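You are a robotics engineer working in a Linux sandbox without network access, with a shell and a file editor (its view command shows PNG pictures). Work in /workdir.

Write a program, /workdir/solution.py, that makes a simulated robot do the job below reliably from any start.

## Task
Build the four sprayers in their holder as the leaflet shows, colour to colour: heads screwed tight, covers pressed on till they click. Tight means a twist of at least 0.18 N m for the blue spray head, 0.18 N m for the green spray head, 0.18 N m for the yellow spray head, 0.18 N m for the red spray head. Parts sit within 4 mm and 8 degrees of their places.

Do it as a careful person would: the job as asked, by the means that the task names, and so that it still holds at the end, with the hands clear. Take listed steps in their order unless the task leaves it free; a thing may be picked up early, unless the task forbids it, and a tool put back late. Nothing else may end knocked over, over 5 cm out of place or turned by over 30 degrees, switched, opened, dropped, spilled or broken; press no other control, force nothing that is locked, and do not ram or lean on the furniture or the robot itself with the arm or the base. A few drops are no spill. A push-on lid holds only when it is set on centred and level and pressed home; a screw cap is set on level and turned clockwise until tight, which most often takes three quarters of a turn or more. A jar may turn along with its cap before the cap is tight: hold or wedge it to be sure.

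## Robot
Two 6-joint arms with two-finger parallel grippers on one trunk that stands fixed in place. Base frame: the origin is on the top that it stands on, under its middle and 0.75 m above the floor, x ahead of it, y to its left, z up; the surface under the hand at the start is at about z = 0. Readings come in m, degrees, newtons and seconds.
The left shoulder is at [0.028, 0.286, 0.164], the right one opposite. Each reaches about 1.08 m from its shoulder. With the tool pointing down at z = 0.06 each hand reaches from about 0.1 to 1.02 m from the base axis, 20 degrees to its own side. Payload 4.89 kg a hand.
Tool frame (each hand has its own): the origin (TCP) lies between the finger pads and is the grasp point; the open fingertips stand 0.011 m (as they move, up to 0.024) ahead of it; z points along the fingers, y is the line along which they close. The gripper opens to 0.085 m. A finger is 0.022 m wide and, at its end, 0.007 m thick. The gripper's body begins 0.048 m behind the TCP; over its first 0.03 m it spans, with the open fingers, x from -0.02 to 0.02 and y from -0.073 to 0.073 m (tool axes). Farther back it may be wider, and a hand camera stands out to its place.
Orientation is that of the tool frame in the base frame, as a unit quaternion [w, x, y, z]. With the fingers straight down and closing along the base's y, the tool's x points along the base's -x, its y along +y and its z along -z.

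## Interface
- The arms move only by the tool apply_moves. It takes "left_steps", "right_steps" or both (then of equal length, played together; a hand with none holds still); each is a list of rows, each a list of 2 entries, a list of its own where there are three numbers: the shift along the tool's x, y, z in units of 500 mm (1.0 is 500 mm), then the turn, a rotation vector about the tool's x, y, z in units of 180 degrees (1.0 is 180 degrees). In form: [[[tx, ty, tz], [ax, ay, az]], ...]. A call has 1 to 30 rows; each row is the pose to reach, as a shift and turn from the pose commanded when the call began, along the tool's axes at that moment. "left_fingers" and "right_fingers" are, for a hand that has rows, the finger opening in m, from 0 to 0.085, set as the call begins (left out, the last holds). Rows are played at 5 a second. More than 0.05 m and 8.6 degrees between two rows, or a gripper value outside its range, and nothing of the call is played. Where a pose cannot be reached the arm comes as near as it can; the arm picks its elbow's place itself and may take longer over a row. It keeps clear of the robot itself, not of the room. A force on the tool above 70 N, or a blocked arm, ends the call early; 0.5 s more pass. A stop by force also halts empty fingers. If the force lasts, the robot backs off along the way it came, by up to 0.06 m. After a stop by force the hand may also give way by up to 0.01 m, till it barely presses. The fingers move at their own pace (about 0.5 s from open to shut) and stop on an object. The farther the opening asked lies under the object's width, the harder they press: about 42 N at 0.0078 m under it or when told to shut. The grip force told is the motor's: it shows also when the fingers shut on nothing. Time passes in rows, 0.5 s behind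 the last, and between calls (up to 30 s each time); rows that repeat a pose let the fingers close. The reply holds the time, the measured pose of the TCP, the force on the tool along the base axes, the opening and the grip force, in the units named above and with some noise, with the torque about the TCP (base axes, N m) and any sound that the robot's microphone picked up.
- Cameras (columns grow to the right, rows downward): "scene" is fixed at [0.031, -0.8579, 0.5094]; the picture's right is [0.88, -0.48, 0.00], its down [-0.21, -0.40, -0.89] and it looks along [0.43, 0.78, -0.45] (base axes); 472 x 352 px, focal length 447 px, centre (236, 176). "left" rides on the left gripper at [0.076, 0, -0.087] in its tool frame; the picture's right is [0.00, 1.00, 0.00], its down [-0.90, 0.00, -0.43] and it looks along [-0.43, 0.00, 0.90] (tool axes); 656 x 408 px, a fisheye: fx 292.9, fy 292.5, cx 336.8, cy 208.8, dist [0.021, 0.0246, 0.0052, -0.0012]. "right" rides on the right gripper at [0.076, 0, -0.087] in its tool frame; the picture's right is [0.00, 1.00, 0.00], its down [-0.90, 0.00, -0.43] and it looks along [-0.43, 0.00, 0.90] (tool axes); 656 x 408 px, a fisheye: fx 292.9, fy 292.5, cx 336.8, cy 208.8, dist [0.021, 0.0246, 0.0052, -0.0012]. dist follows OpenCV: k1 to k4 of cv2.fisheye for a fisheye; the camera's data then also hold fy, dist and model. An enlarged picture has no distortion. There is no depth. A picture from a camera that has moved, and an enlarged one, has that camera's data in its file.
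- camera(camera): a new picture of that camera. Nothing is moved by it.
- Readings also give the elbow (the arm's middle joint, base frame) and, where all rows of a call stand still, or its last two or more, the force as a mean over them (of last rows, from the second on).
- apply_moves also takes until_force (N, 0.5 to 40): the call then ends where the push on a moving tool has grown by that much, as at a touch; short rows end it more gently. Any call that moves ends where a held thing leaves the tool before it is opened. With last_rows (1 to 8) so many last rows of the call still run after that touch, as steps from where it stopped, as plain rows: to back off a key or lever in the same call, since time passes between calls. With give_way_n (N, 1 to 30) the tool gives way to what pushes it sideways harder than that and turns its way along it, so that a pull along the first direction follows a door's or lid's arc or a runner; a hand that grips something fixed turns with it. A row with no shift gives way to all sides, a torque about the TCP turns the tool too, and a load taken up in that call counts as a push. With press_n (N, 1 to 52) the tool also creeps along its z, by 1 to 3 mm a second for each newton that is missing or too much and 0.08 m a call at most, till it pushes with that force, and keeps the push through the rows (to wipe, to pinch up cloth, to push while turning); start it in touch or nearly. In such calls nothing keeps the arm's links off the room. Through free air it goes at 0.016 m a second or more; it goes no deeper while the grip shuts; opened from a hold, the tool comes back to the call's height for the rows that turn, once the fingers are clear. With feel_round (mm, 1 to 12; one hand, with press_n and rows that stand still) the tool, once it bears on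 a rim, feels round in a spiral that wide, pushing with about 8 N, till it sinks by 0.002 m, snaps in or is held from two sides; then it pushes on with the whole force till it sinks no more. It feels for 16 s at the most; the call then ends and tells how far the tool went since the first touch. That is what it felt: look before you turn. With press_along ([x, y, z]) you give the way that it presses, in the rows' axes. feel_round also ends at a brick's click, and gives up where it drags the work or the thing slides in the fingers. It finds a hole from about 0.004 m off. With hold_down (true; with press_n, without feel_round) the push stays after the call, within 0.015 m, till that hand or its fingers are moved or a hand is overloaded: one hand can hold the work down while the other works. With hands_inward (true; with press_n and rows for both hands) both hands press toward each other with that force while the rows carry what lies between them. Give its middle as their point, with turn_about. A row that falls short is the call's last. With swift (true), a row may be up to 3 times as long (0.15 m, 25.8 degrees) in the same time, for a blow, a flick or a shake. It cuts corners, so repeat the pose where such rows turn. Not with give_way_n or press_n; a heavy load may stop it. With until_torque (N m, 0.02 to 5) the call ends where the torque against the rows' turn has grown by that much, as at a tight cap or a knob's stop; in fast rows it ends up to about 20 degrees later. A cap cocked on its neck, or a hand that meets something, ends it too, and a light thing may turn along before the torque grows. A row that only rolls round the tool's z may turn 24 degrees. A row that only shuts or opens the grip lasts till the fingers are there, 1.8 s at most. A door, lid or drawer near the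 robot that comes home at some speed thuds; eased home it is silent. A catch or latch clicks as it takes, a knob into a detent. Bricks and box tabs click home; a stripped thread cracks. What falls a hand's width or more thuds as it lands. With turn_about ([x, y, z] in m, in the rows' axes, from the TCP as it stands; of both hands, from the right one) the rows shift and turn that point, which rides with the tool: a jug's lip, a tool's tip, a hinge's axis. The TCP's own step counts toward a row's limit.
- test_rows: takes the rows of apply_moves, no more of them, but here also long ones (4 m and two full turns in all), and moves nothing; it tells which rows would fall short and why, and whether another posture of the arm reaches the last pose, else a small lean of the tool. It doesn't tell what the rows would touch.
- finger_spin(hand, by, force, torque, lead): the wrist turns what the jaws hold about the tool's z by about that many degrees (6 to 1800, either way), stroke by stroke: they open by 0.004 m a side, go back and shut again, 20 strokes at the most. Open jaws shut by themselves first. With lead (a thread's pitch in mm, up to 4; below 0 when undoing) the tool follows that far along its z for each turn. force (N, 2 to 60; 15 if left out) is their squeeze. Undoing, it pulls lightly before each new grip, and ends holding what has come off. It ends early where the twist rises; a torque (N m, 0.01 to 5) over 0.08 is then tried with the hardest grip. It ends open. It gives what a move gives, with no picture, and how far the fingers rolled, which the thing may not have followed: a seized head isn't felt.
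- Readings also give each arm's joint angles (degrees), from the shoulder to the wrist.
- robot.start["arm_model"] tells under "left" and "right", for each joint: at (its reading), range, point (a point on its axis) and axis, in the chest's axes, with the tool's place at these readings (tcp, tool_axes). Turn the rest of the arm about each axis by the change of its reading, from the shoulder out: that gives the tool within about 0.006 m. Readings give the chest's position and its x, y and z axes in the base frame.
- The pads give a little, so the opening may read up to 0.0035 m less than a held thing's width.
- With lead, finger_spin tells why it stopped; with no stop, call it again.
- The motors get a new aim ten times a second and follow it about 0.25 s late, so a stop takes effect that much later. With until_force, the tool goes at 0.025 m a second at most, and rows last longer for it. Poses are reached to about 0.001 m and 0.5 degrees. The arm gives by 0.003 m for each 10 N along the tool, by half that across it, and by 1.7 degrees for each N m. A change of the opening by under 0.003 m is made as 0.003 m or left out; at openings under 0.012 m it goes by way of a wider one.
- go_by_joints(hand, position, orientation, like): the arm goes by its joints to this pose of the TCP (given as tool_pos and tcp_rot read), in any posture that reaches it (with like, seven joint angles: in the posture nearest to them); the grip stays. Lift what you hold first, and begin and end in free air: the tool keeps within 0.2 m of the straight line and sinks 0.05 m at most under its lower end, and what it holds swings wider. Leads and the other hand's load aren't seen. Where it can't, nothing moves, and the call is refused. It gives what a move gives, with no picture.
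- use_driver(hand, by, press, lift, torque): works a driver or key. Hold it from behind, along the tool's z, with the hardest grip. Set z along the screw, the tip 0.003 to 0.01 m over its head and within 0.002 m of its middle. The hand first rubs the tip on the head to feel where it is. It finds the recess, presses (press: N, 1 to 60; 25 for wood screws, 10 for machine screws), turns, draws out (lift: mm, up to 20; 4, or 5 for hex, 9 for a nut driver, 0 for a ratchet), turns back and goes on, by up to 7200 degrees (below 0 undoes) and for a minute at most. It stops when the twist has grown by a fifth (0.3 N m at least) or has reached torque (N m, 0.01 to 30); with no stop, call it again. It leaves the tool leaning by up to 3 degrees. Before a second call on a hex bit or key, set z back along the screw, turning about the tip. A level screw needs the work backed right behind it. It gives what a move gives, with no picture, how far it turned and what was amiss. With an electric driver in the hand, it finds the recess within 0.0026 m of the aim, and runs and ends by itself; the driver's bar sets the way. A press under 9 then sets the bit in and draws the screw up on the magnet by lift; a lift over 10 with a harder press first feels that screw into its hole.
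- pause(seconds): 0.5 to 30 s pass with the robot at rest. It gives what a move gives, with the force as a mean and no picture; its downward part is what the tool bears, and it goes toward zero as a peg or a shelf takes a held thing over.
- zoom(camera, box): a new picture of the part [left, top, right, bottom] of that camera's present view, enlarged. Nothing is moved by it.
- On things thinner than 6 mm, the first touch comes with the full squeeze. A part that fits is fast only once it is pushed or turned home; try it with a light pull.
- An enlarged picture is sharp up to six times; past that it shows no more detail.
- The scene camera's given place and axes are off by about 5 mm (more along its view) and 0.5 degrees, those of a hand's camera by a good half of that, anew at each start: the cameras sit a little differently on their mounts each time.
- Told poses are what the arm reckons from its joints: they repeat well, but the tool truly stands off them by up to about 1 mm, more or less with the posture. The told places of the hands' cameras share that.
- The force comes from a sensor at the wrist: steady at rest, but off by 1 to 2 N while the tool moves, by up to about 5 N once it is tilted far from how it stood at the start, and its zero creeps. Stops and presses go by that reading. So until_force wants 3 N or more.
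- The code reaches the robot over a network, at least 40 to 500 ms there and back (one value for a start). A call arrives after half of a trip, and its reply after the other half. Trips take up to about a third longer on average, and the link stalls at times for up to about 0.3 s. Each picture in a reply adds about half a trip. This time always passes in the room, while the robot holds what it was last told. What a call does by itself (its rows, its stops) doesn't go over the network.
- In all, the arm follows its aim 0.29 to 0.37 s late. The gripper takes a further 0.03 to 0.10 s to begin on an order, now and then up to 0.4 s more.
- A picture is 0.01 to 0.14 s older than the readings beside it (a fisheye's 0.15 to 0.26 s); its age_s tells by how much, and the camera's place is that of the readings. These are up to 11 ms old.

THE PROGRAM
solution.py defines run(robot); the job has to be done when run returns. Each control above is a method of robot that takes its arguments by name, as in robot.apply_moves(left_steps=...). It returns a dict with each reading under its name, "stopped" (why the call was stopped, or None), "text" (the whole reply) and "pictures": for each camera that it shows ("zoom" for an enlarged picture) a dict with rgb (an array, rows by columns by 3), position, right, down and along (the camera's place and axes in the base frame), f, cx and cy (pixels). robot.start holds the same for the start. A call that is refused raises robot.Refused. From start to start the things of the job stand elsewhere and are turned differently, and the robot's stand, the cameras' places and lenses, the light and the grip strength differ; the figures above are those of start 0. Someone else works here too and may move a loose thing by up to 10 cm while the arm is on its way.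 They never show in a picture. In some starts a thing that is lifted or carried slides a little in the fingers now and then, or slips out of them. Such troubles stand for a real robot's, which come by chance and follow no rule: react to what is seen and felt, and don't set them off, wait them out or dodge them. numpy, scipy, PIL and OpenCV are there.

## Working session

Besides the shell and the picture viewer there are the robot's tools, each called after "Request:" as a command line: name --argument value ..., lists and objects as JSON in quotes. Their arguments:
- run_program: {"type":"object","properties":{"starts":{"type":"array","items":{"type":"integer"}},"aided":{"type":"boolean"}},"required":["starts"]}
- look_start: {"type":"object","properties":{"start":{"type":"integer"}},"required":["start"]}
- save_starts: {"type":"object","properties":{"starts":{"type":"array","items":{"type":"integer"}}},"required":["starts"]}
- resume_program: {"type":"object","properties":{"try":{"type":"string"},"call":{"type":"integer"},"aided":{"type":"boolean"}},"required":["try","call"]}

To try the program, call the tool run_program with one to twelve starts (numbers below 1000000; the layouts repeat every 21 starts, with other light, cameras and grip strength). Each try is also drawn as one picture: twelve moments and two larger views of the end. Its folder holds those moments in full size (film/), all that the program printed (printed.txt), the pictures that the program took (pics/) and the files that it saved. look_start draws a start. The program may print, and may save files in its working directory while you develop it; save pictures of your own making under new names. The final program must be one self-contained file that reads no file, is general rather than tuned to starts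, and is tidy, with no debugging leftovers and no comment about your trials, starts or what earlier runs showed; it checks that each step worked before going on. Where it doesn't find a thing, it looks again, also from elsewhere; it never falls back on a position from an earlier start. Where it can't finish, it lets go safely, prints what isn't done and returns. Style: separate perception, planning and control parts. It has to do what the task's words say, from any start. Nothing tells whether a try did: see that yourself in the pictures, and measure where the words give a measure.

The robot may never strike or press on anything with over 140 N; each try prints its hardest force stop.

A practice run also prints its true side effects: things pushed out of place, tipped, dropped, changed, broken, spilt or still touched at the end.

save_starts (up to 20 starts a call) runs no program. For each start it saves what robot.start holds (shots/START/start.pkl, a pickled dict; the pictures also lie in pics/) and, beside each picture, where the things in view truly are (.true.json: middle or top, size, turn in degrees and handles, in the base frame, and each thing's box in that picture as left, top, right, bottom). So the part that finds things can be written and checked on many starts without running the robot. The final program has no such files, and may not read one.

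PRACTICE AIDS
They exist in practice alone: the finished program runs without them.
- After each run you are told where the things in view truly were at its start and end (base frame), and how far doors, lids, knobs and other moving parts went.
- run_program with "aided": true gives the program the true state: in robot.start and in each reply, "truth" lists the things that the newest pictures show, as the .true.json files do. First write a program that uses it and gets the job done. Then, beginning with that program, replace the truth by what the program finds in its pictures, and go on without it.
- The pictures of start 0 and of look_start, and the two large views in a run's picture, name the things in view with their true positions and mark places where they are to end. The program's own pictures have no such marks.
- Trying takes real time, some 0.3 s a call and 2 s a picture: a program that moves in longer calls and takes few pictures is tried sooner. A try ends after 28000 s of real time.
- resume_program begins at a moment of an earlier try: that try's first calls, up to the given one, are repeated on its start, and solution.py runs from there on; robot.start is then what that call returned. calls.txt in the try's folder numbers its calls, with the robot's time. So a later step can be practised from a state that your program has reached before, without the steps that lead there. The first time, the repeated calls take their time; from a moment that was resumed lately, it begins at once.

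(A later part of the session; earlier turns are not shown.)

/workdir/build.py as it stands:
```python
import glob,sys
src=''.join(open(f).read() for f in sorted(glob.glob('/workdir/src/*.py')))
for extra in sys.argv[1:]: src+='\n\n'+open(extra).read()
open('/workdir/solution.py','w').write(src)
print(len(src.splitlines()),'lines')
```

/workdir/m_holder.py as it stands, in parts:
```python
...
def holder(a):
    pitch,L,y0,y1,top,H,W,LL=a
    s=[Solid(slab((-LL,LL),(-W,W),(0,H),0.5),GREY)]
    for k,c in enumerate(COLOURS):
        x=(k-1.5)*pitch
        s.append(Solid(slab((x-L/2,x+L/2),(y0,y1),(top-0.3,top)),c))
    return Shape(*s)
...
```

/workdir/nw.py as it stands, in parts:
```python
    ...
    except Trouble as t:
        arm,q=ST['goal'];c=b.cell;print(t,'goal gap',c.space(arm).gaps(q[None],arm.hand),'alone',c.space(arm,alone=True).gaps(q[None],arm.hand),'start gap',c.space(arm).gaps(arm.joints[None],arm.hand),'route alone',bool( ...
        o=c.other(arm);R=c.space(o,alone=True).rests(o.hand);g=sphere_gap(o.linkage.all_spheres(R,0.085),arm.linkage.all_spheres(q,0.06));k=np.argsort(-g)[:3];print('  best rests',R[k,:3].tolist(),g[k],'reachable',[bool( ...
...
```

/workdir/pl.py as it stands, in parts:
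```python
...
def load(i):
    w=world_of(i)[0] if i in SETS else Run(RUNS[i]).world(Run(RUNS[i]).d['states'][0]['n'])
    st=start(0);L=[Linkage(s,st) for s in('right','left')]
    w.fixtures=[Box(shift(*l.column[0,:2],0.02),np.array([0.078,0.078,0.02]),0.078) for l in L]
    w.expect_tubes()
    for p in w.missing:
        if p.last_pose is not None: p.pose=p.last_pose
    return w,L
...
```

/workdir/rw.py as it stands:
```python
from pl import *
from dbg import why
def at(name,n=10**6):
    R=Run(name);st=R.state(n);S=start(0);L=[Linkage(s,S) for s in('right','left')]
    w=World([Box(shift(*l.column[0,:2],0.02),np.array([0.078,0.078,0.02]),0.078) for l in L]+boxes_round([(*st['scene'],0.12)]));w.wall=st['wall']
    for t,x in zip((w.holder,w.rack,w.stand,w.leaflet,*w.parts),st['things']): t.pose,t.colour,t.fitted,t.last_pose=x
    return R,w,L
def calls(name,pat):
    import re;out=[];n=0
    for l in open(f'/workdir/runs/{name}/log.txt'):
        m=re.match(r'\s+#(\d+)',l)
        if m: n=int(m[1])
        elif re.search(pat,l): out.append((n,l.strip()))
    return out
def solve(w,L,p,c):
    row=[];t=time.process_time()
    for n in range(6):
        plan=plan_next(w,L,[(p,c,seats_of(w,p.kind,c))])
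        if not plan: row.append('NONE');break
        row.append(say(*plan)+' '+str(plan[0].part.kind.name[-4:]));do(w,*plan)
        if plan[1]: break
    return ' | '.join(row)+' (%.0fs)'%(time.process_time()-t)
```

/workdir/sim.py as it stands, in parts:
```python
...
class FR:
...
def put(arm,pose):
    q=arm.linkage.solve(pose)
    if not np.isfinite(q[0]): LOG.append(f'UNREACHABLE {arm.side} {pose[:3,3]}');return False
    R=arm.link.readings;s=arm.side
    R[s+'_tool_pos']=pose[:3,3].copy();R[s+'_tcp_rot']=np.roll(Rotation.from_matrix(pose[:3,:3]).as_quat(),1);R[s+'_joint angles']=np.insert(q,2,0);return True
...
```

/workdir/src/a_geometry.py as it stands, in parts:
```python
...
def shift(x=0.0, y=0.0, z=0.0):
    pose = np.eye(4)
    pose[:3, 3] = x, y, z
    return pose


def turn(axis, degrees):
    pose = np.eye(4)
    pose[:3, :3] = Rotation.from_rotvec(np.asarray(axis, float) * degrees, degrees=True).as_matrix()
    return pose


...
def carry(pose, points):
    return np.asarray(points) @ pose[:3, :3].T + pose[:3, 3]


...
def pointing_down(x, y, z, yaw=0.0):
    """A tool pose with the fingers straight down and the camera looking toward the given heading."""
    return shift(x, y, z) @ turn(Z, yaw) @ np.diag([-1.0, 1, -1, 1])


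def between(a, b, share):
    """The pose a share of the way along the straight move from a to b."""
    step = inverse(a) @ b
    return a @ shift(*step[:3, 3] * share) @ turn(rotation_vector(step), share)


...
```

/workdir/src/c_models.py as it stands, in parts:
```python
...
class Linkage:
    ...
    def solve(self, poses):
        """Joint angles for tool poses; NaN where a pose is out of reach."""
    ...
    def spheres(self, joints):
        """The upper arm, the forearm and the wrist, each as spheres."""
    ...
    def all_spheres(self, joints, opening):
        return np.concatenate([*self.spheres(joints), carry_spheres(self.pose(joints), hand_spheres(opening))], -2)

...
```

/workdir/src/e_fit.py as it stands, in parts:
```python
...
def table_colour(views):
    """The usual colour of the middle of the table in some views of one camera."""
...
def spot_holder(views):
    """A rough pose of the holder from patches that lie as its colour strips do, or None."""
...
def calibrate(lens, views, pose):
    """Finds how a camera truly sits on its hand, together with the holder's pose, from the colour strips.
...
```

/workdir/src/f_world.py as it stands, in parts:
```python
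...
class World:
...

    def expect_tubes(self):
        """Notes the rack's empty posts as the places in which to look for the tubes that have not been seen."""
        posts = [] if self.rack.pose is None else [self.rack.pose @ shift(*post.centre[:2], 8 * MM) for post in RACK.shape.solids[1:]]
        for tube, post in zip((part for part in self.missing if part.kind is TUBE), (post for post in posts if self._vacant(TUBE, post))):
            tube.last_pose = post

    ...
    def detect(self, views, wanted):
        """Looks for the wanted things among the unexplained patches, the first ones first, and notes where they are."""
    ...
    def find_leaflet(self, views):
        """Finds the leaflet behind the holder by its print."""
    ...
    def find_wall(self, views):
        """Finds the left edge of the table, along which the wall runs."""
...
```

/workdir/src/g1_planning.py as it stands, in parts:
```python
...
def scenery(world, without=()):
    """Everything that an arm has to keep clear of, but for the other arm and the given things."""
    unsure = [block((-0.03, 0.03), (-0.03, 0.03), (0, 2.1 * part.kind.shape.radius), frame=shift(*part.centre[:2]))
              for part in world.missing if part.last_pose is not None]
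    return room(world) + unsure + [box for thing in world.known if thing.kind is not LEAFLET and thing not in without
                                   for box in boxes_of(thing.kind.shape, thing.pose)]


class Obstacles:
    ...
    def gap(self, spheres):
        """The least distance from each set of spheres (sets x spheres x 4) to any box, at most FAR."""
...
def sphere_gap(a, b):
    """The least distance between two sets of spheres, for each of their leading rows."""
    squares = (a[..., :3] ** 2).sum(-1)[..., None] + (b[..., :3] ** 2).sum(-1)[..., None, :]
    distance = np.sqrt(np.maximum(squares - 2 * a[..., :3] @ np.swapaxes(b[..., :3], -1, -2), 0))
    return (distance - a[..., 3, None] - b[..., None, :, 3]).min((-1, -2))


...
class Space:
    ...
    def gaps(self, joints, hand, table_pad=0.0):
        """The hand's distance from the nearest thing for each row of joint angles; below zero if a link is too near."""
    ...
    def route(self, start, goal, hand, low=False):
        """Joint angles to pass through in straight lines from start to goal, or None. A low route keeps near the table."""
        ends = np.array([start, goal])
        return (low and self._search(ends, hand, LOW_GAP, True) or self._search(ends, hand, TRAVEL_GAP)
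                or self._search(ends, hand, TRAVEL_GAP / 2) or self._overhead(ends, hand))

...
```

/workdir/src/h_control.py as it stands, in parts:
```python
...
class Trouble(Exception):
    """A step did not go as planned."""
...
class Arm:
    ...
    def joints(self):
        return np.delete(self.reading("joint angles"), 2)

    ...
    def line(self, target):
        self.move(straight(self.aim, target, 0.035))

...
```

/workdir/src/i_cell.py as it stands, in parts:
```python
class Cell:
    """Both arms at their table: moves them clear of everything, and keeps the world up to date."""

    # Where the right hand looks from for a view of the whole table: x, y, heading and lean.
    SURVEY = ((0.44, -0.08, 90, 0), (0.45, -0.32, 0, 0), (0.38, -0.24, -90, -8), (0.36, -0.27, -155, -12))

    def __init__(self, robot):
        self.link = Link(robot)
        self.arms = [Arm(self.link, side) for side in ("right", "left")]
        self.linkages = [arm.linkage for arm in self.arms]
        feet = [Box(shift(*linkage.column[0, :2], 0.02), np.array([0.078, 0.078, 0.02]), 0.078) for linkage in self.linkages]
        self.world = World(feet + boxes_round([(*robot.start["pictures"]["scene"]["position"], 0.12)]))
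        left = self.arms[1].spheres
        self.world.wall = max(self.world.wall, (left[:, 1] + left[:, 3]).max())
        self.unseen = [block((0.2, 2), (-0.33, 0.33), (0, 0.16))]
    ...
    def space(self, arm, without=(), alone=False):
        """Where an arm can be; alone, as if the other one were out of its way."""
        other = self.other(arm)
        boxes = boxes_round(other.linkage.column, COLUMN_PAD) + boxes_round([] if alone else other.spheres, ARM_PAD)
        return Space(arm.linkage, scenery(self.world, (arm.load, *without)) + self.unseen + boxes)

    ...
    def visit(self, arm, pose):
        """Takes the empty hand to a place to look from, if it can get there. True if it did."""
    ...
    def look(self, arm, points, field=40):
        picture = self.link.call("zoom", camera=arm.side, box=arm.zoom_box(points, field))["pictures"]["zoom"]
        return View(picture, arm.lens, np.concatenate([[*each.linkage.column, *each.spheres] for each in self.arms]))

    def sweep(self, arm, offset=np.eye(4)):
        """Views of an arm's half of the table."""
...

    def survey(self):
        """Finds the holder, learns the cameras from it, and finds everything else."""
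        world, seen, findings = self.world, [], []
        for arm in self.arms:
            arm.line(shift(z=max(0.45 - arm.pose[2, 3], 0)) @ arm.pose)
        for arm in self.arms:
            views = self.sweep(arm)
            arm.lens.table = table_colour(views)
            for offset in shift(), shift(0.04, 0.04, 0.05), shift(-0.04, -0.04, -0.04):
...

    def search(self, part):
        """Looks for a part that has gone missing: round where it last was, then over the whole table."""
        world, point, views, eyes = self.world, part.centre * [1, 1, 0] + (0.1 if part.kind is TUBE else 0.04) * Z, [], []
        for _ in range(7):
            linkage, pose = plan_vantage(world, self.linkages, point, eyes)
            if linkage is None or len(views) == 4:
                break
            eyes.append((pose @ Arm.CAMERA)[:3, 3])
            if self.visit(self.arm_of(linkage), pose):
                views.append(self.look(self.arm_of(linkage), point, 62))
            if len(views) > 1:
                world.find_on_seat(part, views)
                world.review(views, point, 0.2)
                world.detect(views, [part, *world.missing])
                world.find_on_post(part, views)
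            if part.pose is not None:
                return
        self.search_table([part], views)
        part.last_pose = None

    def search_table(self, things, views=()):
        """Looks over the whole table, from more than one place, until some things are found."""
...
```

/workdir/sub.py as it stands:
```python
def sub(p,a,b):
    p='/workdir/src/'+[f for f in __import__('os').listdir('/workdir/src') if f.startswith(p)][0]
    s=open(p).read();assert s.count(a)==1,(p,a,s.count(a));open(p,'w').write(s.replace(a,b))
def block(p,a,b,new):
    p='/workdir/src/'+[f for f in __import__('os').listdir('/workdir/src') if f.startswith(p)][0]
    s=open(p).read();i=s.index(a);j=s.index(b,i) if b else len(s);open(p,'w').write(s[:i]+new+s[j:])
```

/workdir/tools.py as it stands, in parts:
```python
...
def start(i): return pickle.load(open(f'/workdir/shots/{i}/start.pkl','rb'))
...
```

```bash
cd /workdir && export OMP_NUM_THREADS=1 && ls runs/050_start82/pics | head -30 | tr '\n' ' '; head -c 600 runs/050_start82/pics/000_left.json; echo; sed -n 172,249p src/c_models.py; python - <<'E'
import pickle
d=pickle.load(open('/workdir/runs/050_start82/debug.pkl','rb'));print(len(d['states']),len(d['views']))
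E
```

```text
000_left.json 000_left.png 000_right.json 000_right.png 000_scene.json 000_scene.png 005_zoom.json 005_zoom.png 006_zoom.json 006_zoom.png 008_zoom.json 008_zoom.png 010_zoom.json 010_zoom.png 012_zoom.json 012_zoom.png 013_zoom.json 013_zoom.png 016_zoom.json 016_zoom.png 017_zoom.json 017_zoom.png 022_zoom.json 022_zoom.png {"position": [0.0966, 0.6715, 0.4405], "right": [0.0001, 1.0, -0.0001], "down": [0.9031, -0.0001, 0.4294], "along": [0.4294, -0.0001, -0.9031], "f": 292.9, "cx": 336.8, "cy": 208.8, "fy": 292.5, "dist": [0.021, 0.0246, 0.0052, -0.0012], "model": "fisheye", "age_s": 0.212}
class Linkage:
    """One six-joint arm, elbow up. The left one is the mirror image of the right one."""

    UPPER, FORE, OFFSET, WRIST, TOOL = 0.425, 0.392, 0.134, 0.1, 0.242
    LOW, HIGH = np.array([-130, -60, 12, -60, 18, -172]), np.array([160, 105, 156, 265, 162, 172])

    def __init__(self, side, start):
        self.side = side
        self.mirror = np.array([1, 1 if side == "right" else -1, 1])
        self.shoulder = np.add(start["chest position"], start["arm_model"][side]["point"][0]) * self.mirror

    @property
    def column(self):
        """The part of the arm that stays where it is, as spheres."""
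        return balls(self.shoulder * self.mirror - 0.1 * Z, self.shoulder * self.mirror, 5, 0.066)

    def strain(self, joints):
        """A cost that grows where the arm is folded, stretched or near the end of a joint's travel."""
        margin = np.minimum(joints - self.LOW, self.HIGH - joints)
        return (np.maximum(1 - margin / [15, 20, 30, 20, 25, 15], 0) ** 2).sum(-1) * 2

    def _frames(self, joints):
        pan, lift, bend, pitch, yaw, roll = np.moveaxis(np.radians(joints), -1, 0)[..., None]
        out, across = np.cos(pan) * X + np.sin(pan) * Y, np.cos(pan) * Y - np.sin(pan) * X
        elbow = self.shoulder + self.UPPER * (np.sin(lift) * out + np.cos(lift) * Z)
        cuff = elbow + self.FORE * (np.sin(lift + bend) * out + np.cos(lift + bend) * Z)
        link = np.cos(lift + bend - pitch) * out - np.sin(lift + bend - pitch) * Z
        z = np.cos(yaw) * across + np.sin(yaw) * np.cross(across, link)
        x = -np.cos(roll) * link - np.sin(roll) * np.cross(z, link)
        return across, elbow, cuff, link, cuff + self.OFFSET * across + self.WRIST * link, x, z

    def pose(self, joints):
        """The tool's pose at the given joint angles (any leading dimensions)."""
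        *_, wrist, x, z = self._frames(joints)
        x, z, point = x * self.mirror, z * self.mirror, (wrist + self.TOOL * z) * self.mirror
        top = np.stack([x, np.cross(z, x), z, point], -1)
        return np.concatenate([top, np.broadcast_to([0, 0, 0, 1], (*top.shape[:-2], 1, 4))], -2)

    def solve(self, poses):
        """Joint angles for tool poses; NaN where a pose is out of reach."""
        x, z, point = (np.asarray(poses)[..., :3, k] * self.mirror for k in (0, 2, 3))
        wrist = point - self.TOOL * z - self.shoulder
        with np.errstate(invalid="ignore"):
            radius = np.hypot(wrist[..., 0], wrist[..., 1])
            pan = np.arctan2(wrist[..., 1], wrist[..., 0]) - np.arcsin(self.OFFSET / radius)
            pan = (pan + 0.9 * np.pi) % (2 * np.pi) - 0.9 * np.pi
            out = np.cos(pan)[..., None] * X + np.sin(pan)[..., None] * Y
            across = np.cross(Z, out)
            link = unit(np.cross(z, across))
            cuff = wrist - self.OFFSET * across - self.WRIST * link
            reach, height = (cuff * out).sum(-1), cuff[..., 2]
            bend = np.arccos((reach ** 2 + height ** 2 - self.UPPER ** 2 - self.FORE ** 2) / (2 * self.UPPER * self.FORE))
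            lift = np.arctan2(reach, height) - np.arctan2(self.FORE * np.sin(bend), self.UPPER + self.FORE * np.cos(bend))
            pitch = lift + bend + np.arctan2(link[..., 2], (link * out).sum(-1))
            roll = np.arctan2(-(x * np.cross(z, link)).sum(-1), -(x * link).sum(-1))
            joints = np.degrees(np.stack([pan, lift, bend, pitch, np.arccos((z * across).sum(-1)), roll], -1))
            valid = np.all((joints > self.LOW) & (joints < self.HIGH), -1) & (radius > 0.19)
        return np.where(valid[..., None], joints, np.nan)

    def spheres(self, joints):
        """The upper arm, the forearm and the wrist, each as spheres."""
        across, elbow, cuff, link, wrist, _, z = self._frames(joints)
        shoulder = self.shoulder + 0 * elbow
        upper = [balls(shoulder + 0.05 * across, shoulder + 0.15 * across, 3, 0.066),
                 balls(shoulder + 0.138 * across, elbow + 0.138 * across, 10, 0.058)]
        fore = [balls(elbow + 0.15 * across, elbow, 4, 0.066), balls(elbow + 0.007 * across, cuff + 0.007 * across, 10, 0.048)]
        hand = [balls(cuff - 0.01 * across, cuff + self.OFFSET * across, 4, 0.048),
                balls(cuff + self.OFFSET * across - 0.02 * link, wrist, 4, 0.048), balls(wrist - 0.02 * z, wrist + 0.08 * z, 3, 0.046)]
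        return [np.concatenate(part, -2) * [*self.mirror, 1] for part in (upper, fore, hand)]

    def all_spheres(self, joints, opening):
        return np.concatenate([*self.spheres(joints), carry_spheres(self.pose(joints), hand_spheres(opening))], -2)

    def bulk(self, joints):
        """The arm as spheres, with a few large ones for its fingers."""
        hand = hand_spheres(0.0)
        hand = np.concatenate([hand[hand[:, 3] > 0.015], balls((0, -0.035, -0.02), (0, 0.035, -0.02), 2, 0.035)])
        return np.concatenate([*self.spheres(joints), carry_spheres(self.pose(joints), hand)], -2)
0 9
```

Request:
save_starts --starts '[82,103,124,145,166,187,208,229,76,97,118,139,160,181]'

```text
shots/82: start.pkl, pics/000_scene.true.json, pics/000_right.true.json, pics/000_left.true.json
shots/103: start.pkl, pics/000_scene.true.json, pics/000_right.true.json, pics/000_left.true.json
shots/124: start.pkl, pics/000_scene.true.json, pics/000_right.true.json, pics/000_left.true.json
shots/145: start.pkl, pics/000_scene.true.json, pics/000_right.true.json, pics/000_left.true.json
shots/166: start.pkl, pics/000_scene.true.json, pics/000_right.true.json, pics/000_left.true.json
shots/187: start.pkl, pics/000_scene.true.json, pics/000_right.true.json, pics/000_left.true.json
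shots/208: start.pkl, pics/000_scene.true.json, pics/000_right.true.json, pics/000_left.true.json
shots/229: start.pkl, pics/000_scene.true.json, pics/000_right.true.json, pics/000_left.true.json
shots/76: start.pkl, pics/000_scene.true.json, pics/000_right.true.json, pics/000_left.true.json
shots/97: start.pkl, pics/000_scene.true.json, pics/000_right.true.json, pics/000_left.true.json
shots/118: start.pkl, pics/000_scene.true.json, pics/000_right.true.json, pics/000_left.true.json
shots/139: start.pkl, pics/000_scene.true.json, pics/000_right.true.json, pics/000_left.true.json
shots/160: start.pkl, pics/000_scene.true.json, pics/000_right.true.json, pics/000_left.true.json
shots/181: start.pkl, pics/000_scene.true.json, pics/000_right.true.json, pics/000_left.true.json
```

```bash
cd /workdir && export OMP_NUM_THREADS=1 && cat > t.py <<'E'
from sim import *
for i in [82, 103, 124, 145, 166, 187, 208, 229, 76, 97, 118, 139, 160, 181]:
    s=start(i);print(i,np.round(s['left_tool_pos'],3),s['left_joint angles'],np.round(s['right_tool_pos'],3),s['right_joint angles'],s['pictures']['scene']['position'])
E
python t.py
```

```text
82 [0.173 0.672 0.354] [-94.9, -34.7, 0.0, 112.6, 77.9, 90.0, -94.9] [0.474 0.023 0.3  ] [34.2, 13.7, 0.0, 81.4, 95.2, 90.0, 34.1] [-0.1611 -0.0337  1.4614]
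103 [0.507 0.593 0.326] [-37.4, -4.2, 0.0, 97.1, 93.0, 90.0, -37.4] [0.473 0.042 0.298] [35.8, 15.6, 0.0, 79.2, 94.8, 90.0, 35.8] [-0.0108 -0.0909  1.1278]
124 [0.515 0.504 0.352] [-27.4, -6.7, 0.0, 95.5, 88.8, 90.0, -27.4] [0.559 0.048 0.313] [31.9, 24.9, 0.0, 64.4, 89.3, 90.0, 31.9] [-0.012  -0.1271  1.0865]
145 [0.496 0.519 0.369] [-30.3, -8.7, 0.0, 94.8, 86.1, 90.0, -30.4] [0.474 0.025 0.291] [34.3, 14.0, 0.0, 82.3, 96.4, 90.1, 34.3] [-0.014  -0.1085  1.0912]
166 [0.28  0.653 0.32 ] [-71.3, -28.1, 0.0, 114.7, 86.7, 90.1, -71.3] [0.386 0.042 0.378] [41.1, 8.0, 0.0, 76.8, 84.8, 90.0, 41.1] [-0.0359 -0.739   0.4693]
187 [0.429 0.546 0.289] [-39.0, -16.9, 0.0, 112.8, 95.8, 90.0, -39.0] [0.387 0.032 0.378] [40.3, 6.9, 0.0, 78.1, 85.0, 90.0, 40.2] [-0.0179  0.0233  1.1153]
208 [0.535 0.564 0.388] [-32.6, -1.7, 0.0, 85.6, 83.9, 90.0, -32.6] [0.474 0.03  0.388] [34.7, 14.8, 0.0, 67.2, 81.9, 90.1, 34.8] [-0.0617 -0.1005  1.1183]
229 [0.472 0.464 0.351] [-25.0, -13.5, 0.0, 101.1, 87.5, 90.1, -24.8] [0.559 0.051 0.306] [32.1, 25.2, 0.0, 65.0, 90.2, 90.0, 32.1] [0.0269 0.1026 1.1332]
76 [0.513 0.369 0.301] [-10.7, -7.2, 0.0, 103.4, 96.2, 90.0, -10.7] [ 0.56  -0.028  0.34 ] [25.9, 17.7, 0.0, 70.3, 88.0, 90.0, 25.9] [-0.0568  0.0699  1.1619]
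97 [0.546 0.418 0.355] [-15.8, -3.4, 0.0, 92.2, 88.8, 89.9, -15.8] [ 0.557 -0.069  0.352] [22.5, 13.8, 0.0, 73.7, 87.5, 90.0, 22.5] [-0.1159 -0.0093  1.1409]
118 [0.556 0.49  0.313] [-23.6, -1.1, 0.0, 96.1, 95.0, 90.0, -23.6] [ 0.555 -0.077  0.301] [21.8, 13.1, 0.0, 81.9, 95.1, 89.9, 21.9] [-0.0394 -0.0372  1.1693]
139 [0.599 0.519 0.378] [-24.5, 5.4, 0.0, 79.9, 85.4, 90.0, -24.5] [ 0.551 -0.104  0.339] [19.5, 10.4, 0.0, 79.8, 90.1, 90.0, 19.5] [-0.046  -0.0074  1.2186]
160 [0.56  0.415 0.348] [-15.0, -1.3, 0.0, 91.2, 89.9, 90.0, -15.0] [ 0.56  -0.034  0.323] [25.4, 17.1, 0.0, 73.7, 90.8, 90.0, 25.4] [0.0062 0.0747 1.1754]
181 [0.63  0.45  0.349] [-16.6, 8.5, 0.0, 80.5, 89.0, 90.0, -16.6] [ 0.554 -0.085  0.324] [21.2, 12.2, 0.0, 79.7, 92.0, 90.0, 21.2] [-0.0996  0.0092  0.8378]
```

```bash
cd /workdir && export OMP_NUM_THREADS=1 && cat > t.py <<'E'
from sim import *
import sim
sim.S0=start(82)
c=Cell(FR());w=c.world;print('wall',w.wall)
ST.update(rows=0,calls=0,w=0,drop=None)
r,l=c.arms
put(l,shift(z=0.45-l.pose[2,3])@l.pose);l.aim=l.pose;print(l.joints,(l.spheres[:,1]+l.spheres[:,3]).max())
put(r,pointing_down(0.55,-0.286,0.381,-89.8));r.aim=r.pose
w.holder.pose=shift(0.345,0.13,0)@turn(Z,-90)
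for wall in (w.wall,0.76,0.8):
    w.wall=wall;sp=c.space(l);q=l.joints
    print(wall,'start gap',sp.gaps(q[None],l.hand))
    for x,y,yaw,lean in c.SURVEY:
        pose=pointing_down(x,-y,0.42,-yaw)@turn(Y,lean);g=l.linkage.solve(pose)
        rt=sp.route(q,g,l.hand);print(' ',g.round(),sp.gaps(g[None],l.hand).round(3),rt and len(rt),(sp.gaps(np.linspace(q,g,12),l.hand)*1000).round())
E
python t.py
```

```text
wall 0.7500110464059383
[-94.8518 -30.4946  96.1347  65.64    90.     -94.8518] 0.7499999999999999
0.7500110464059383 start gap [0.]
  [ 27.   1.  78.  79.  90. -63.] [0.04] None [  0.  -4. -32. -57. -54. -33. -10.  40.  40.  40.  40.  40.]
  [ -5. -14.  91.  77.  90.  -5.] [0.04] None [  0.   6. -18. -38. -56. -59. -45. -29. -12.  40.  40.  40.]
  [ 13. -16.  93.  75.  98. 103.] [0.04] None [  0.  -1. -26. -50. -60. -45. -26.  -4.  40.  40.  40.  40.]
  [  6. -16.  90.  63.  94. 161.] [0.04] None [  0.  16. -23. -45. -61. -51. -34. -14.  40.  40.  40.  40.]
0.76 start gap [0.01]
  [ 27.   1.  78.  79.  90. -63.] [0.04] None [ 10.  -4. -32. -57. -54. -33. -10.  40.  40.  40.  40.  40.]
  [ -5. -14.  91.  77.  90.  -5.] [0.04] None [ 10.  16. -18. -38. -56. -59. -45. -29. -12.  40.  40.  40.]
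  [ 13. -16.  93.  75.  98. 103.] [0.04] None [ 10.  -1. -26. -50. -60. -45. -26.  -4.  40.  40.  40.  40.]
  [  6. -16.  90.  63.  94. 161.] [0.04] None [ 10.  26. -23. -45. -61. -51. -34. -14.  40.  40.  40.  40.]
0.8 start gap [0.04]
  [ 27.   1.  78.  79.  90. -63.] [0.04] None [ 40.  -4. -32. -57. -54. -33. -10.  40.  40.  40.  40.  40.]
  [ -5. -14.  91.  77.  90.  -5.] [0.04] None [ 40.  40. -18. -38. -56. -59. -45. -29. -12.  40.  40.  40.]
  [ 13. -16.  93.  75.  98. 103.] [0.04] None [ 40.  -1. -26. -50. -60. -45. -26.  -4.  40.  40.  40.  40.]
  [  6. -16.  90.  63.  94. 161.] [0.04] None [ 40.  40. -23. -45. -61. -51. -34. -14.  40.  40.  40.  40.]
```

```bash
cd /workdir && export OMP_NUM_THREADS=1 && cat >> t.py <<'E'
boxes=scenery(w)+c.unseen
for j in np.linspace(q,g,12):
    S=l.linkage.all_spheres(j,0.085);G=[Obstacles([b]).gap(S[None])[0] for b in boxes];k=np.argmin(G)
    print(j.round(),round(G[k]*1000),k,boxes[k].pose[:3,3],boxes[k].half,round(sphere_gap(S,r.spheres)*1000))
print(r.joints)
E
python t.py | tail -13
```

```text
[-95. -30.  96.  66.  90. -95.] 32 17 [1.1  0.   0.08] [0.9  0.33 0.08] 347
[-86. -29.  96.  65.  90. -72.] 13 17 [1.1  0.   0.08] [0.9  0.33 0.08] 352
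[-77. -28.  95.  65.  91. -48.] -11 17 [1.1  0.   0.08] [0.9  0.33 0.08] 344
[-67. -26.  95.  65.  91. -25.] -33 17 [1.1  0.   0.08] [0.9  0.33 0.08] 332
[-58. -25.  94.  65.  91.  -2.] -49 17 [1.1  0.   0.08] [0.9  0.33 0.08] 329
[-49. -24.  94.  65.  92.  22.] -39 17 [1.1  0.   0.08] [0.9  0.33 0.08] 332
[-40. -22.  93.  64.  92.  45.] -22 17 [1.1  0.   0.08] [0.9  0.33 0.08] 341
[-31. -21.  92.  64.  92.  68.] -2 17 [1.1  0.   0.08] [0.9  0.33 0.08] 355
[-21. -20.  92.  64.  93.  92.] 19 17 [1.1  0.   0.08] [0.9  0.33 0.08] 373
[-12. -18.  91.  64.  93. 115.] 40 0 [0.   0.   0.05] [0.053 0.053 0.05 ] 393
[ -3. -17.  91.  64.  94. 138.] 40 0 [0.   0.   0.05] [0.053 0.053 0.05 ] 408
[  6. -16.  90.  63.  94. 161.] 40 0 [0.   0.   0.05] [0.053 0.053 0.05 ] 393
[-0.0117 -0.0618 85.1007 85.0389 90.     89.7883]
```

```bash
cd /workdir && export OMP_NUM_THREADS=1 && cat > t2.py <<'E'
from sub import *
block('i_','    def survey(self):','    def search(self, part)','''    def look_across(self, arm):
        """Views of what stands where the other arm's shoulder swings."""
        sign = arm.linkage.mirror[1]
        poses = [pointing_down(x, y * sign, 0.42, 120 * sign) for x, y in ((0.3, 0.05), (0.4, 0.12), (0.45, 0))]
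        return [self.look(arm, (0.2, 0.33 * sign, 0.06), 66) for pose in poses if self.visit(arm, pose)]

    def learn_camera(self, arm):
        """Looks round with one hand and learns its camera from the holder. Returns the views and the holder's pose in them."""
        world, views = self.world, self.sweep(arm)
        if not views:
            raise Trouble(f"the {arm.side} hand cannot get over the table")
        arm.lens.table = table_colour(views)
        for offset in shift(), shift(0.04, 0.04, 0.05), shift(-0.04, -0.04, -0.04):
            if world.holder.pose is None:
                views += self.sweep(arm, offset) if offset[:3, 3].any() else []
                world.holder.pose = spot_holder(views)
        if world.holder.pose is None:
            raise Trouble("the holder is nowhere to be seen")
        calibrate(arm.lens, views, world.holder.pose)
        world.find_wall(views)
        middle = carry(world.holder.pose, (-0.05, 0, 0.23))
        for yaw in -90, 90:
            if self.visit(arm, pointing_down(*middle, yaw * arm.linkage.mirror[1]) @ shift(-0.04)):
                views.append(self.look(arm, carry(world.holder.pose, (-0.05, -0.03, 0.04)), 66))
        pose, borne_out = calibrate(arm.lens, views, world.holder.pose)
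        if borne_out < 0.4:
            raise Trouble("the holder does not look as it should")
        return views, pose

    def survey(self):
        """Finds the holder, learns the cameras from it, and finds everything else."""
        world = self.world
        for arm in self.arms:
            arm.line(shift(z=max(0.45 - arm.pose[2, 3], 0)) @ arm.pose)
        first, second = sorted(self.arms, key=lambda arm: arm.joints[0] < self.TURNED_AWAY)
        seen, world.holder.pose = self.learn_camera(first)
        if second.joints[0] < self.TURNED_AWAY:
            seen += self.look_across(first)
            world.take_stock(seen)
            self.unseen = []
        views, pose = self.learn_camera(second)
        world.holder.pose = between(world.holder.pose, pose, 0.5)
        world.take_stock(seen + views)
        self.unseen = []
        self.search_table([thing for thing in world.missing if thing.last_pose is None])

''')
sub('i_','''-155, -12))
''','''-155, -12))
    TURNED_AWAY = -40   # an arm that is turned farther out than this swings its shoulder over the table to come back
''')
sub('f_','''    def expect_tubes(self):''','''    def take_stock(self, views):
        """Finds everything round the holder afresh."""
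        for thing in self.stand, self.rack, *self.parts:
            thing.pose = thing.last_pose = None
        self.find_leaflet(views)
        self.detect(views, self.missing)
        self.expect_tubes()

    def expect_tubes(self):''')
E
python t2.py; python build.py exp/debug.py; grep -nE "^-- (DROP|searched|flipped|screwed)|GIVE UP|TROUBLE" runs/050_start66/log.txt | cut -c1-170; for r in runs/050*; do echo $r $(grep -E "^-- screwed" $r/log.txt | awk '{printf "%s ",$7}') $(grep -E "^-- lowered" $r/log.txt | awk '{printf "%s ",$(NF-9)}' ); done
```

```text
2627 lines
326:!! TROUBLE the dip tube has slipped
335:-- searched dip tube calls 5 at [111 -259 8] tilt 85  | true None
346:!! TROUBLE the fingers met something on their way to the dip tube
354:-- searched dip tube calls 4 at [110 -260 9] tilt 85  | true None
365:!! TROUBLE the fingers met something on their way to the dip tube
373:-- searched dip tube calls 4 at [110 -259 9] tilt 85  | true None
433:!! TROUBLE the yellow spray head does not lie as it was seen
446:-- searched yellow spray head calls 6 at [197 58 29] tilt 0  | true None
512:-- screwed yellow spray head heading -94.0 Tz 0.02
587:-- screwed blue spray head heading -91.8 Tz 0.00
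682:-- screwed red spray head heading -91.3 Tz 0.04
781:-- screwed green spray head heading -91.2 Tz 0.02
runs/050_start63 -90.7 -90.0 -90.8 -93.2 calls calls calls calls calls calls calls calls calls calls calls calls calls calls calls calls calls calls calls calls
runs/050_start64 -93.9 -91.2 -92.2 -90.0 calls calls calls calls calls calls calls calls calls calls calls calls calls calls calls calls calls calls calls calls
runs/050_start65 -89.2 -90.1 -91.0 -92.8 calls calls calls calls calls calls calls calls calls calls calls calls calls calls calls calls calls calls calls calls
runs/050_start66 -94.0 -91.8 -91.3 -91.2 calls calls calls calls calls calls calls calls calls calls calls calls calls calls calls calls calls calls calls calls
runs/050_start67 -92.7 -90.7 -88.9 -91.3 calls calls calls calls calls calls calls calls calls calls calls calls calls calls calls calls calls calls calls calls
runs/050_start70 -94.5 -90.4 -91.2 -90.2 calls calls calls calls calls calls calls calls calls calls calls calls calls calls calls calls calls calls calls calls
runs/050_start73 -94.0 -89.9 -90.8 -91.4 calls calls calls calls calls calls calls calls calls calls calls calls calls calls calls calls calls calls calls calls calls
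runs/050_start74 -90.7 -92.0 -90.3 -91.0 calls calls calls calls calls calls calls calls calls calls calls calls calls calls calls calls calls calls calls calls calls
runs/050_start77 -92.6 -93.4 -90.3 -90.0 calls calls calls calls calls calls calls calls calls calls calls calls calls calls calls calls calls calls calls calls
runs/050_start80 -91.7 -90.0 -88.7 -89.9 calls calls calls calls calls calls calls calls calls calls calls calls calls calls calls calls calls calls calls calls
runs/050_start81 -92.8 -90.3 -89.7 -89.2 calls calls calls calls calls calls calls calls calls calls calls calls calls calls calls calls calls calls calls calls
runs/050_start82
```

```bash
cd /workdir && sed -n 318,400p runs/050_start66/log.txt | cut -c1-190; grep -E "^-- lowered" runs/050*/log.txt | grep -vE "calls [23] " | cut -d: -f1,2 | awk '{print substr($1,6,11),$3,$4,$5,$6,$8}' | tr '\n' ';'
```

```text
  #211 t466 l 12 fingers=0.032 [216.6 -330.1 195.9] yaw 81.4 F [-0.7 0.7 0.2] Tz -0.02 w 31.5 0 q 150   
  #212 zoom left
     fit dip tube 57/57 moved [-0.8 -2.0 -0.0] [-0.0 -0.0 -0.0] 
  #213 t468 l 1  [215.9 -331.8 195.8] yaw 81.2 F [-0.8 0.7 -0.3] Tz -0.02 w 31.5 0 q 150   
  #214 t470 l 5 force=5 [216.1 -331.9 175.3] yaw 81.2 F [0.5 0.6 0.1] Tz -0.01 w 31.5 0 q 150   
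  #215 t471 l 1 fingers=0 [216.2 -331.8 175.6] yaw 81.2 F [0.5 0.5 0.3] Tz -0.01 w 12.0 30 q 149   
  #216 t472 l 3  [215.9 -331.9 253.4] yaw 81.2 F [-0.1 -0.1 -0.3] Tz -0.02 w 12.0 30 q 150   
  #217 t475 l 27  [146.5 -260.4 211.2] yaw 81.2 F [0.5 1.6 -0.6] Tz -0.02 w 0.0 25 q 153 row 9 (left hand): the held thing left the tool thud 
!! TROUBLE the dip tube has slipped
  #218 t476 l 1  [146.1 -260.3 229.3] yaw 81.2 F [-0.2 0.5 0.6] Tz -0.03 w 0.0 25 q 153   
== advance dip tube ['blue'] after call 218 cpu 64
  #219 t481 l 18  [163.1 204.8 585.0] yaw 60.3 F [0.4 0.1 -1.0] Tz -0.03 w 0.0 25 q 90   
  #220 t485 r 17  [67.8 -99.1 340.3] yaw 60.1 F [-0.1 0.4 0.8] Tz -0.01 w 31.5 0 q 4   
  #221 zoom right
  #222 t488 r 10  [247.8 -111.9 340.3] yaw -0.5 F [-1.3 0.5 0.6] Tz -0.02 w 31.5 0 q 37   
  #223 zoom right
   detect 2 views: dip tube [111 -259 8] t85, dip tube [111 -259 8] t85
-- searched dip tube calls 5 at [111 -259 8] tilt 85  | true None
== advance dip tube ['blue'] after call 223 cpu 65
-- pick dip tube [111 -259 8] right cost 10.5 slant 44 w 5 open 25 release 43 to [294.9 144.6 16.2]
  #224 t522 r 16 fingers=0.0248 [-25.4 -185.1 140.5] yaw 0.9 F [-0.1 0.2 0.4] Tz -0.09 w 24.8 0 q 103   
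  #225 zoom right
     fit dip tube 48/53 moved [-0.4 0.2 -0.0] [0.0 -0.0 0.0] 
  #226 t524 r 4  [65.9 -231.6 56.5] yaw 1.0 F [-0.7 0.3 0.3] Tz -0.06 w 24.8 0 q 89   
  #227 zoom right
     fit dip tube 44/52 moved [-0.1 -0.1 -0.0] [0.0 -0.0 0.0] 
  #228 t525 r 1  [65.8 -231.7 56.5] yaw 1.0 F [-0.6 -0.1 0.5] Tz -0.04 w 24.8 0 q 89   
  #229 t528 r 8 force=5 [65.2 -245.2 30.7] yaw 1.1 F [-0.4 -0.2 1.9] Tz -0.14 w 24.4 0 q 89 row 8 (right hand): touch  
!! TROUBLE the fingers met something on their way to the dip tube
  #230 t530 r 6  [65.2 -246.8 234.8] yaw 1.2 F [0.0 -0.2 0.5] Tz -0.08 w 24.8 0 q 89   
== advance dip tube ['blue'] after call 230 cpu 102
  #231 t533 r 14  [-40.5 -158.1 339.6] yaw 89.8 F [-0.3 1.0 1.0] Tz -0.03 w 24.8 0 q -7   
  #232 zoom right
  #233 t536 r 9  [121.4 -78.7 340.5] yaw 29.9 F [-0.1 1.0 0.3] Tz -0.02 w 24.8 0 q 27   
  #234 zoom right
   detect 2 views: dip tube [110 -260 9] t85, dip tube [110 -260 9] t85
-- searched dip tube calls 4 at [110 -260 9] tilt 85  | true None
== advance dip tube ['blue'] after call 234 cpu 103
-- pick dip tube [110 -260 9] right cost 10.5 slant 45 w 5 open 25 release 43 to [294.9 144.6 16.2]
  #235 t573 r 28 fingers=0.0248 [-27.4 -185.5 141.2] yaw -179.0 F [-0.6 -0.6 0.7] Tz -0.01 w 24.8 0 q -76   
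  #236 zoom right
     fit dip tube 40/44 moved [0.7 0.1 -0.0] [0.0 -0.0 0.0] 
  #237 t574 r 4  [65.1 -232.2 56.9] yaw -179.1 F [0.2 0.0 0.5] Tz -0.09 w 24.8 0 q -91   
  #238 zoom right
     fit dip tube 16/30 moved [2.2 0.8 0.0] [-0.0 -0.0 -0.0] 
  #239 t576 r 1  [65.2 -232.7 56.4] yaw -179.0 F [0.3 -0.3 0.5] Tz -0.08 w 24.8 0 q -91   
  #240 t578 r 8 force=5 [65.3 -246.9 30.9] yaw -179.0 F [-0.4 -1.1 2.3] Tz 0.00 w 24.4 0 q -91 row 8 (right hand): touch  
!! TROUBLE the fingers met something on their way to the dip tube
  #241 t580 r 6  [65.9 -247.7 234.5] yaw -178.7 F [-0.2 0.0 -0.2] Tz -0.07 w 24.8 0 q -91   
== advance dip tube ['blue'] after call 241 cpu 148
  #242 t584 r 16  [-39.9 -159.3 340.0] yaw 89.8 F [-0.1 0.6 0.0] Tz -0.03 w 24.8 0 q -8   
  #243 zoom right
  #244 t587 r 9  [122.4 -79.1 339.9] yaw 30.3 F [-0.9 0.7 0.5] Tz -0.03 w 24.8 0 q 27   
  #245 zoom right
   detect 2 views: dip tube [110 -259 9] t85, dip tube [110 -259 9] t85
-- searched dip tube calls 4 at [110 -259 9] tilt 85  | true None
== advance dip tube ['blue'] after call 245 cpu 149
-- pick dip tube [110 -259 9] left cost 2.5 slant 16 w 5 open 25 release 25 to [215.3 -160.0 2.5]
  #246 t593 r 15  [-141.8 -185.9 324.1] yaw 105.0 F [-0.4 0.6 0.9] Tz -0.02 w 24.8 0 q 0   
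  #247 t598 l 23 fingers=0.0248 [206.8 -132.7 330.0] yaw -107.4 F [0.6 0.9 -0.3] Tz -0.05 w 24.8 0 q -48   
  #248 t601 l 11 fingers=0.0248 [92.5 -213.8 183.9] yaw 179.7 F [0.6 1.1 -0.1] Tz -0.04 w 24.8 0 q -109   
  #249 zoom left
     fit dip tube 36/47 moved [2.2 -0.4 -0.0] [0.0 0.0 0.0] 
  #250 t603 l 4  [81.8 -246.0 62.0] yaw 179.7 F [0.3 1.0 0.2] Tz -0.04 w 24.8 0 q -107   
  #251 zoom left
     fit dip tube 32/64 moved [1.1 0.7 -0.0] [0.0 0.0 -0.0] 
  #252 t604 l 1  [83.1 -245.2 62.0] yaw 179.7 F [0.7 1.4 -0.4] Tz -0.05 w 24.8 0 q -107   
  #253 t607 l 8 force=5 [82.3 -253.5 28.9] yaw 179.7 F [0.1 2.0 0.2] Tz -0.02 w 24.8 0 q -106   
  #254 t608 l 1 fingers=0 [82.3 -253.6 29.1] yaw 179.3 F [0.6 1.8 0.2] Tz -0.04 w 4.8 28 q -107   
  #255 t609 l 2  [82.5 -253.7 70.2] yaw 179.3 F [0.2 0.8 -0.3] Tz -0.05 w 4.8 28 q -107   
  #256 t611 l 4  [108.9 -155.8 94.1] yaw -178.8 F [0.3 1.0 -0.8] Tz -0.04 w 4.8 28 q -111   
  #257 zoom left
     fit dip tube 2/3 moved [0.8 0.0 0.0] [0.0 0.0 -0.0] 
     inhand dip tube [0.8 0.0 0.0] [0.0 0.0 -0.0] close 0.50
  #258 t613 l 4  [108.0 -155.3 53.3] yaw -178.8 F [0.7 1.6 0.5] Tz -0.05 w 4.8 28 q -111   
  #259 t614 l 5 force=3 [108.1 -155.2 34.4] yaw -178.8 F [0.3 1.9 -0.1] Tz -0.03 w 4.8 28 q -111   
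  #260 t616 l 6 force=3 [108.2 -155.2 29.2] yaw -178.8 F [0.8 1.5 1.1] Tz -0.03 w 4.8 28 q -111 row 5 (left hand): touch  
  #261 t617 l 1 fingers=0.0248 [108.1 -155.2 29.1] yaw -178.9 F [0.7 1.9 0.3] Tz -0.04 w 24.8 0 q -111   
  #262 t619 l 5  [107.9 -155.4 203.1] yaw -178.9 F [0.6 1.4 -0.4] Tz -0.06 w 24.8 0 q -111   
== advance dip tube ['blue'] after call 262 cpu 151
-- pick dip tube [140 -160 8] left cost 8.2 slant 38 w 5 open 25 release 43 to [294.9 144.6 16.2]
  #263 t622 r 11  [-178.2 -437.3 583.6] yaw 150.0 F [-0.5 0.3 0.4] Tz -0.02 w 24.8 0 q 0   
  #264 t629 l 29 fingers=0.0248 [21.8 -190.9 132.8] yaw -1.2 F [0.8 -0.5 -0.8] Tz 0.07 w 24.8 0 q 93   
050_start63 yellow bottle True calls at;050_start63 green bottle True calls at;050_start63 red neck ring True 4;050_start63 green neck ring True 4;050_start63 red spray head True 10;050_start63 yellow spray head True 10;050_start63 blue spray head True 4;050_start64 green bottle True calls at;050_start64 blue bottle True calls at;050_start64 blue neck ring True 4;050_start64 yellow spray head True 4;050_start65 yellow bottle True calls at;050_start65 blue neck ring True 8;050_start65 yellow spray head True 8;050_start65 green spray head True 10;050_start65 blue spray head True 10;050_start65 red spray head True 8;050_start66 green bottle True calls at;050_start67 yellow bottle True calls at;050_start67 blue bottle True calls at;050_start67 red spray head True 4;050_start67 yellow spray head True 4;050_start67 green spray head True 10;050_start70 yellow bottle True calls at;050_start70 blue spray head True 4;050_start73 yellow bottle True calls at;050_start73 red spray head False 15;050_start73 red spray head True 18;050_start73 yellow spray head True 4;050_start73 green spray head True 10;050_start73 blue spray head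 True 8;050_start74 yellow bottle True calls at;050_start74 red spray head False 15;050_start74 red spray head True 10;050_start74 yellow spray head True 4;050_start74 blue spray head True 10;050_start74 green spray head True 10;050_start77 blue neck ring True 4;050_start77 red spray head True 4;050_start80 red spray head True 4;050_start80 yellow spray head True 4;050_start80 green spray head True 10;050_start80 blue spray head True 10;050_start81 red neck ring True 4;050_start81 red spray head True 10;050_start81 green spray head True 8;050_start81 blue spray head True 12;
```

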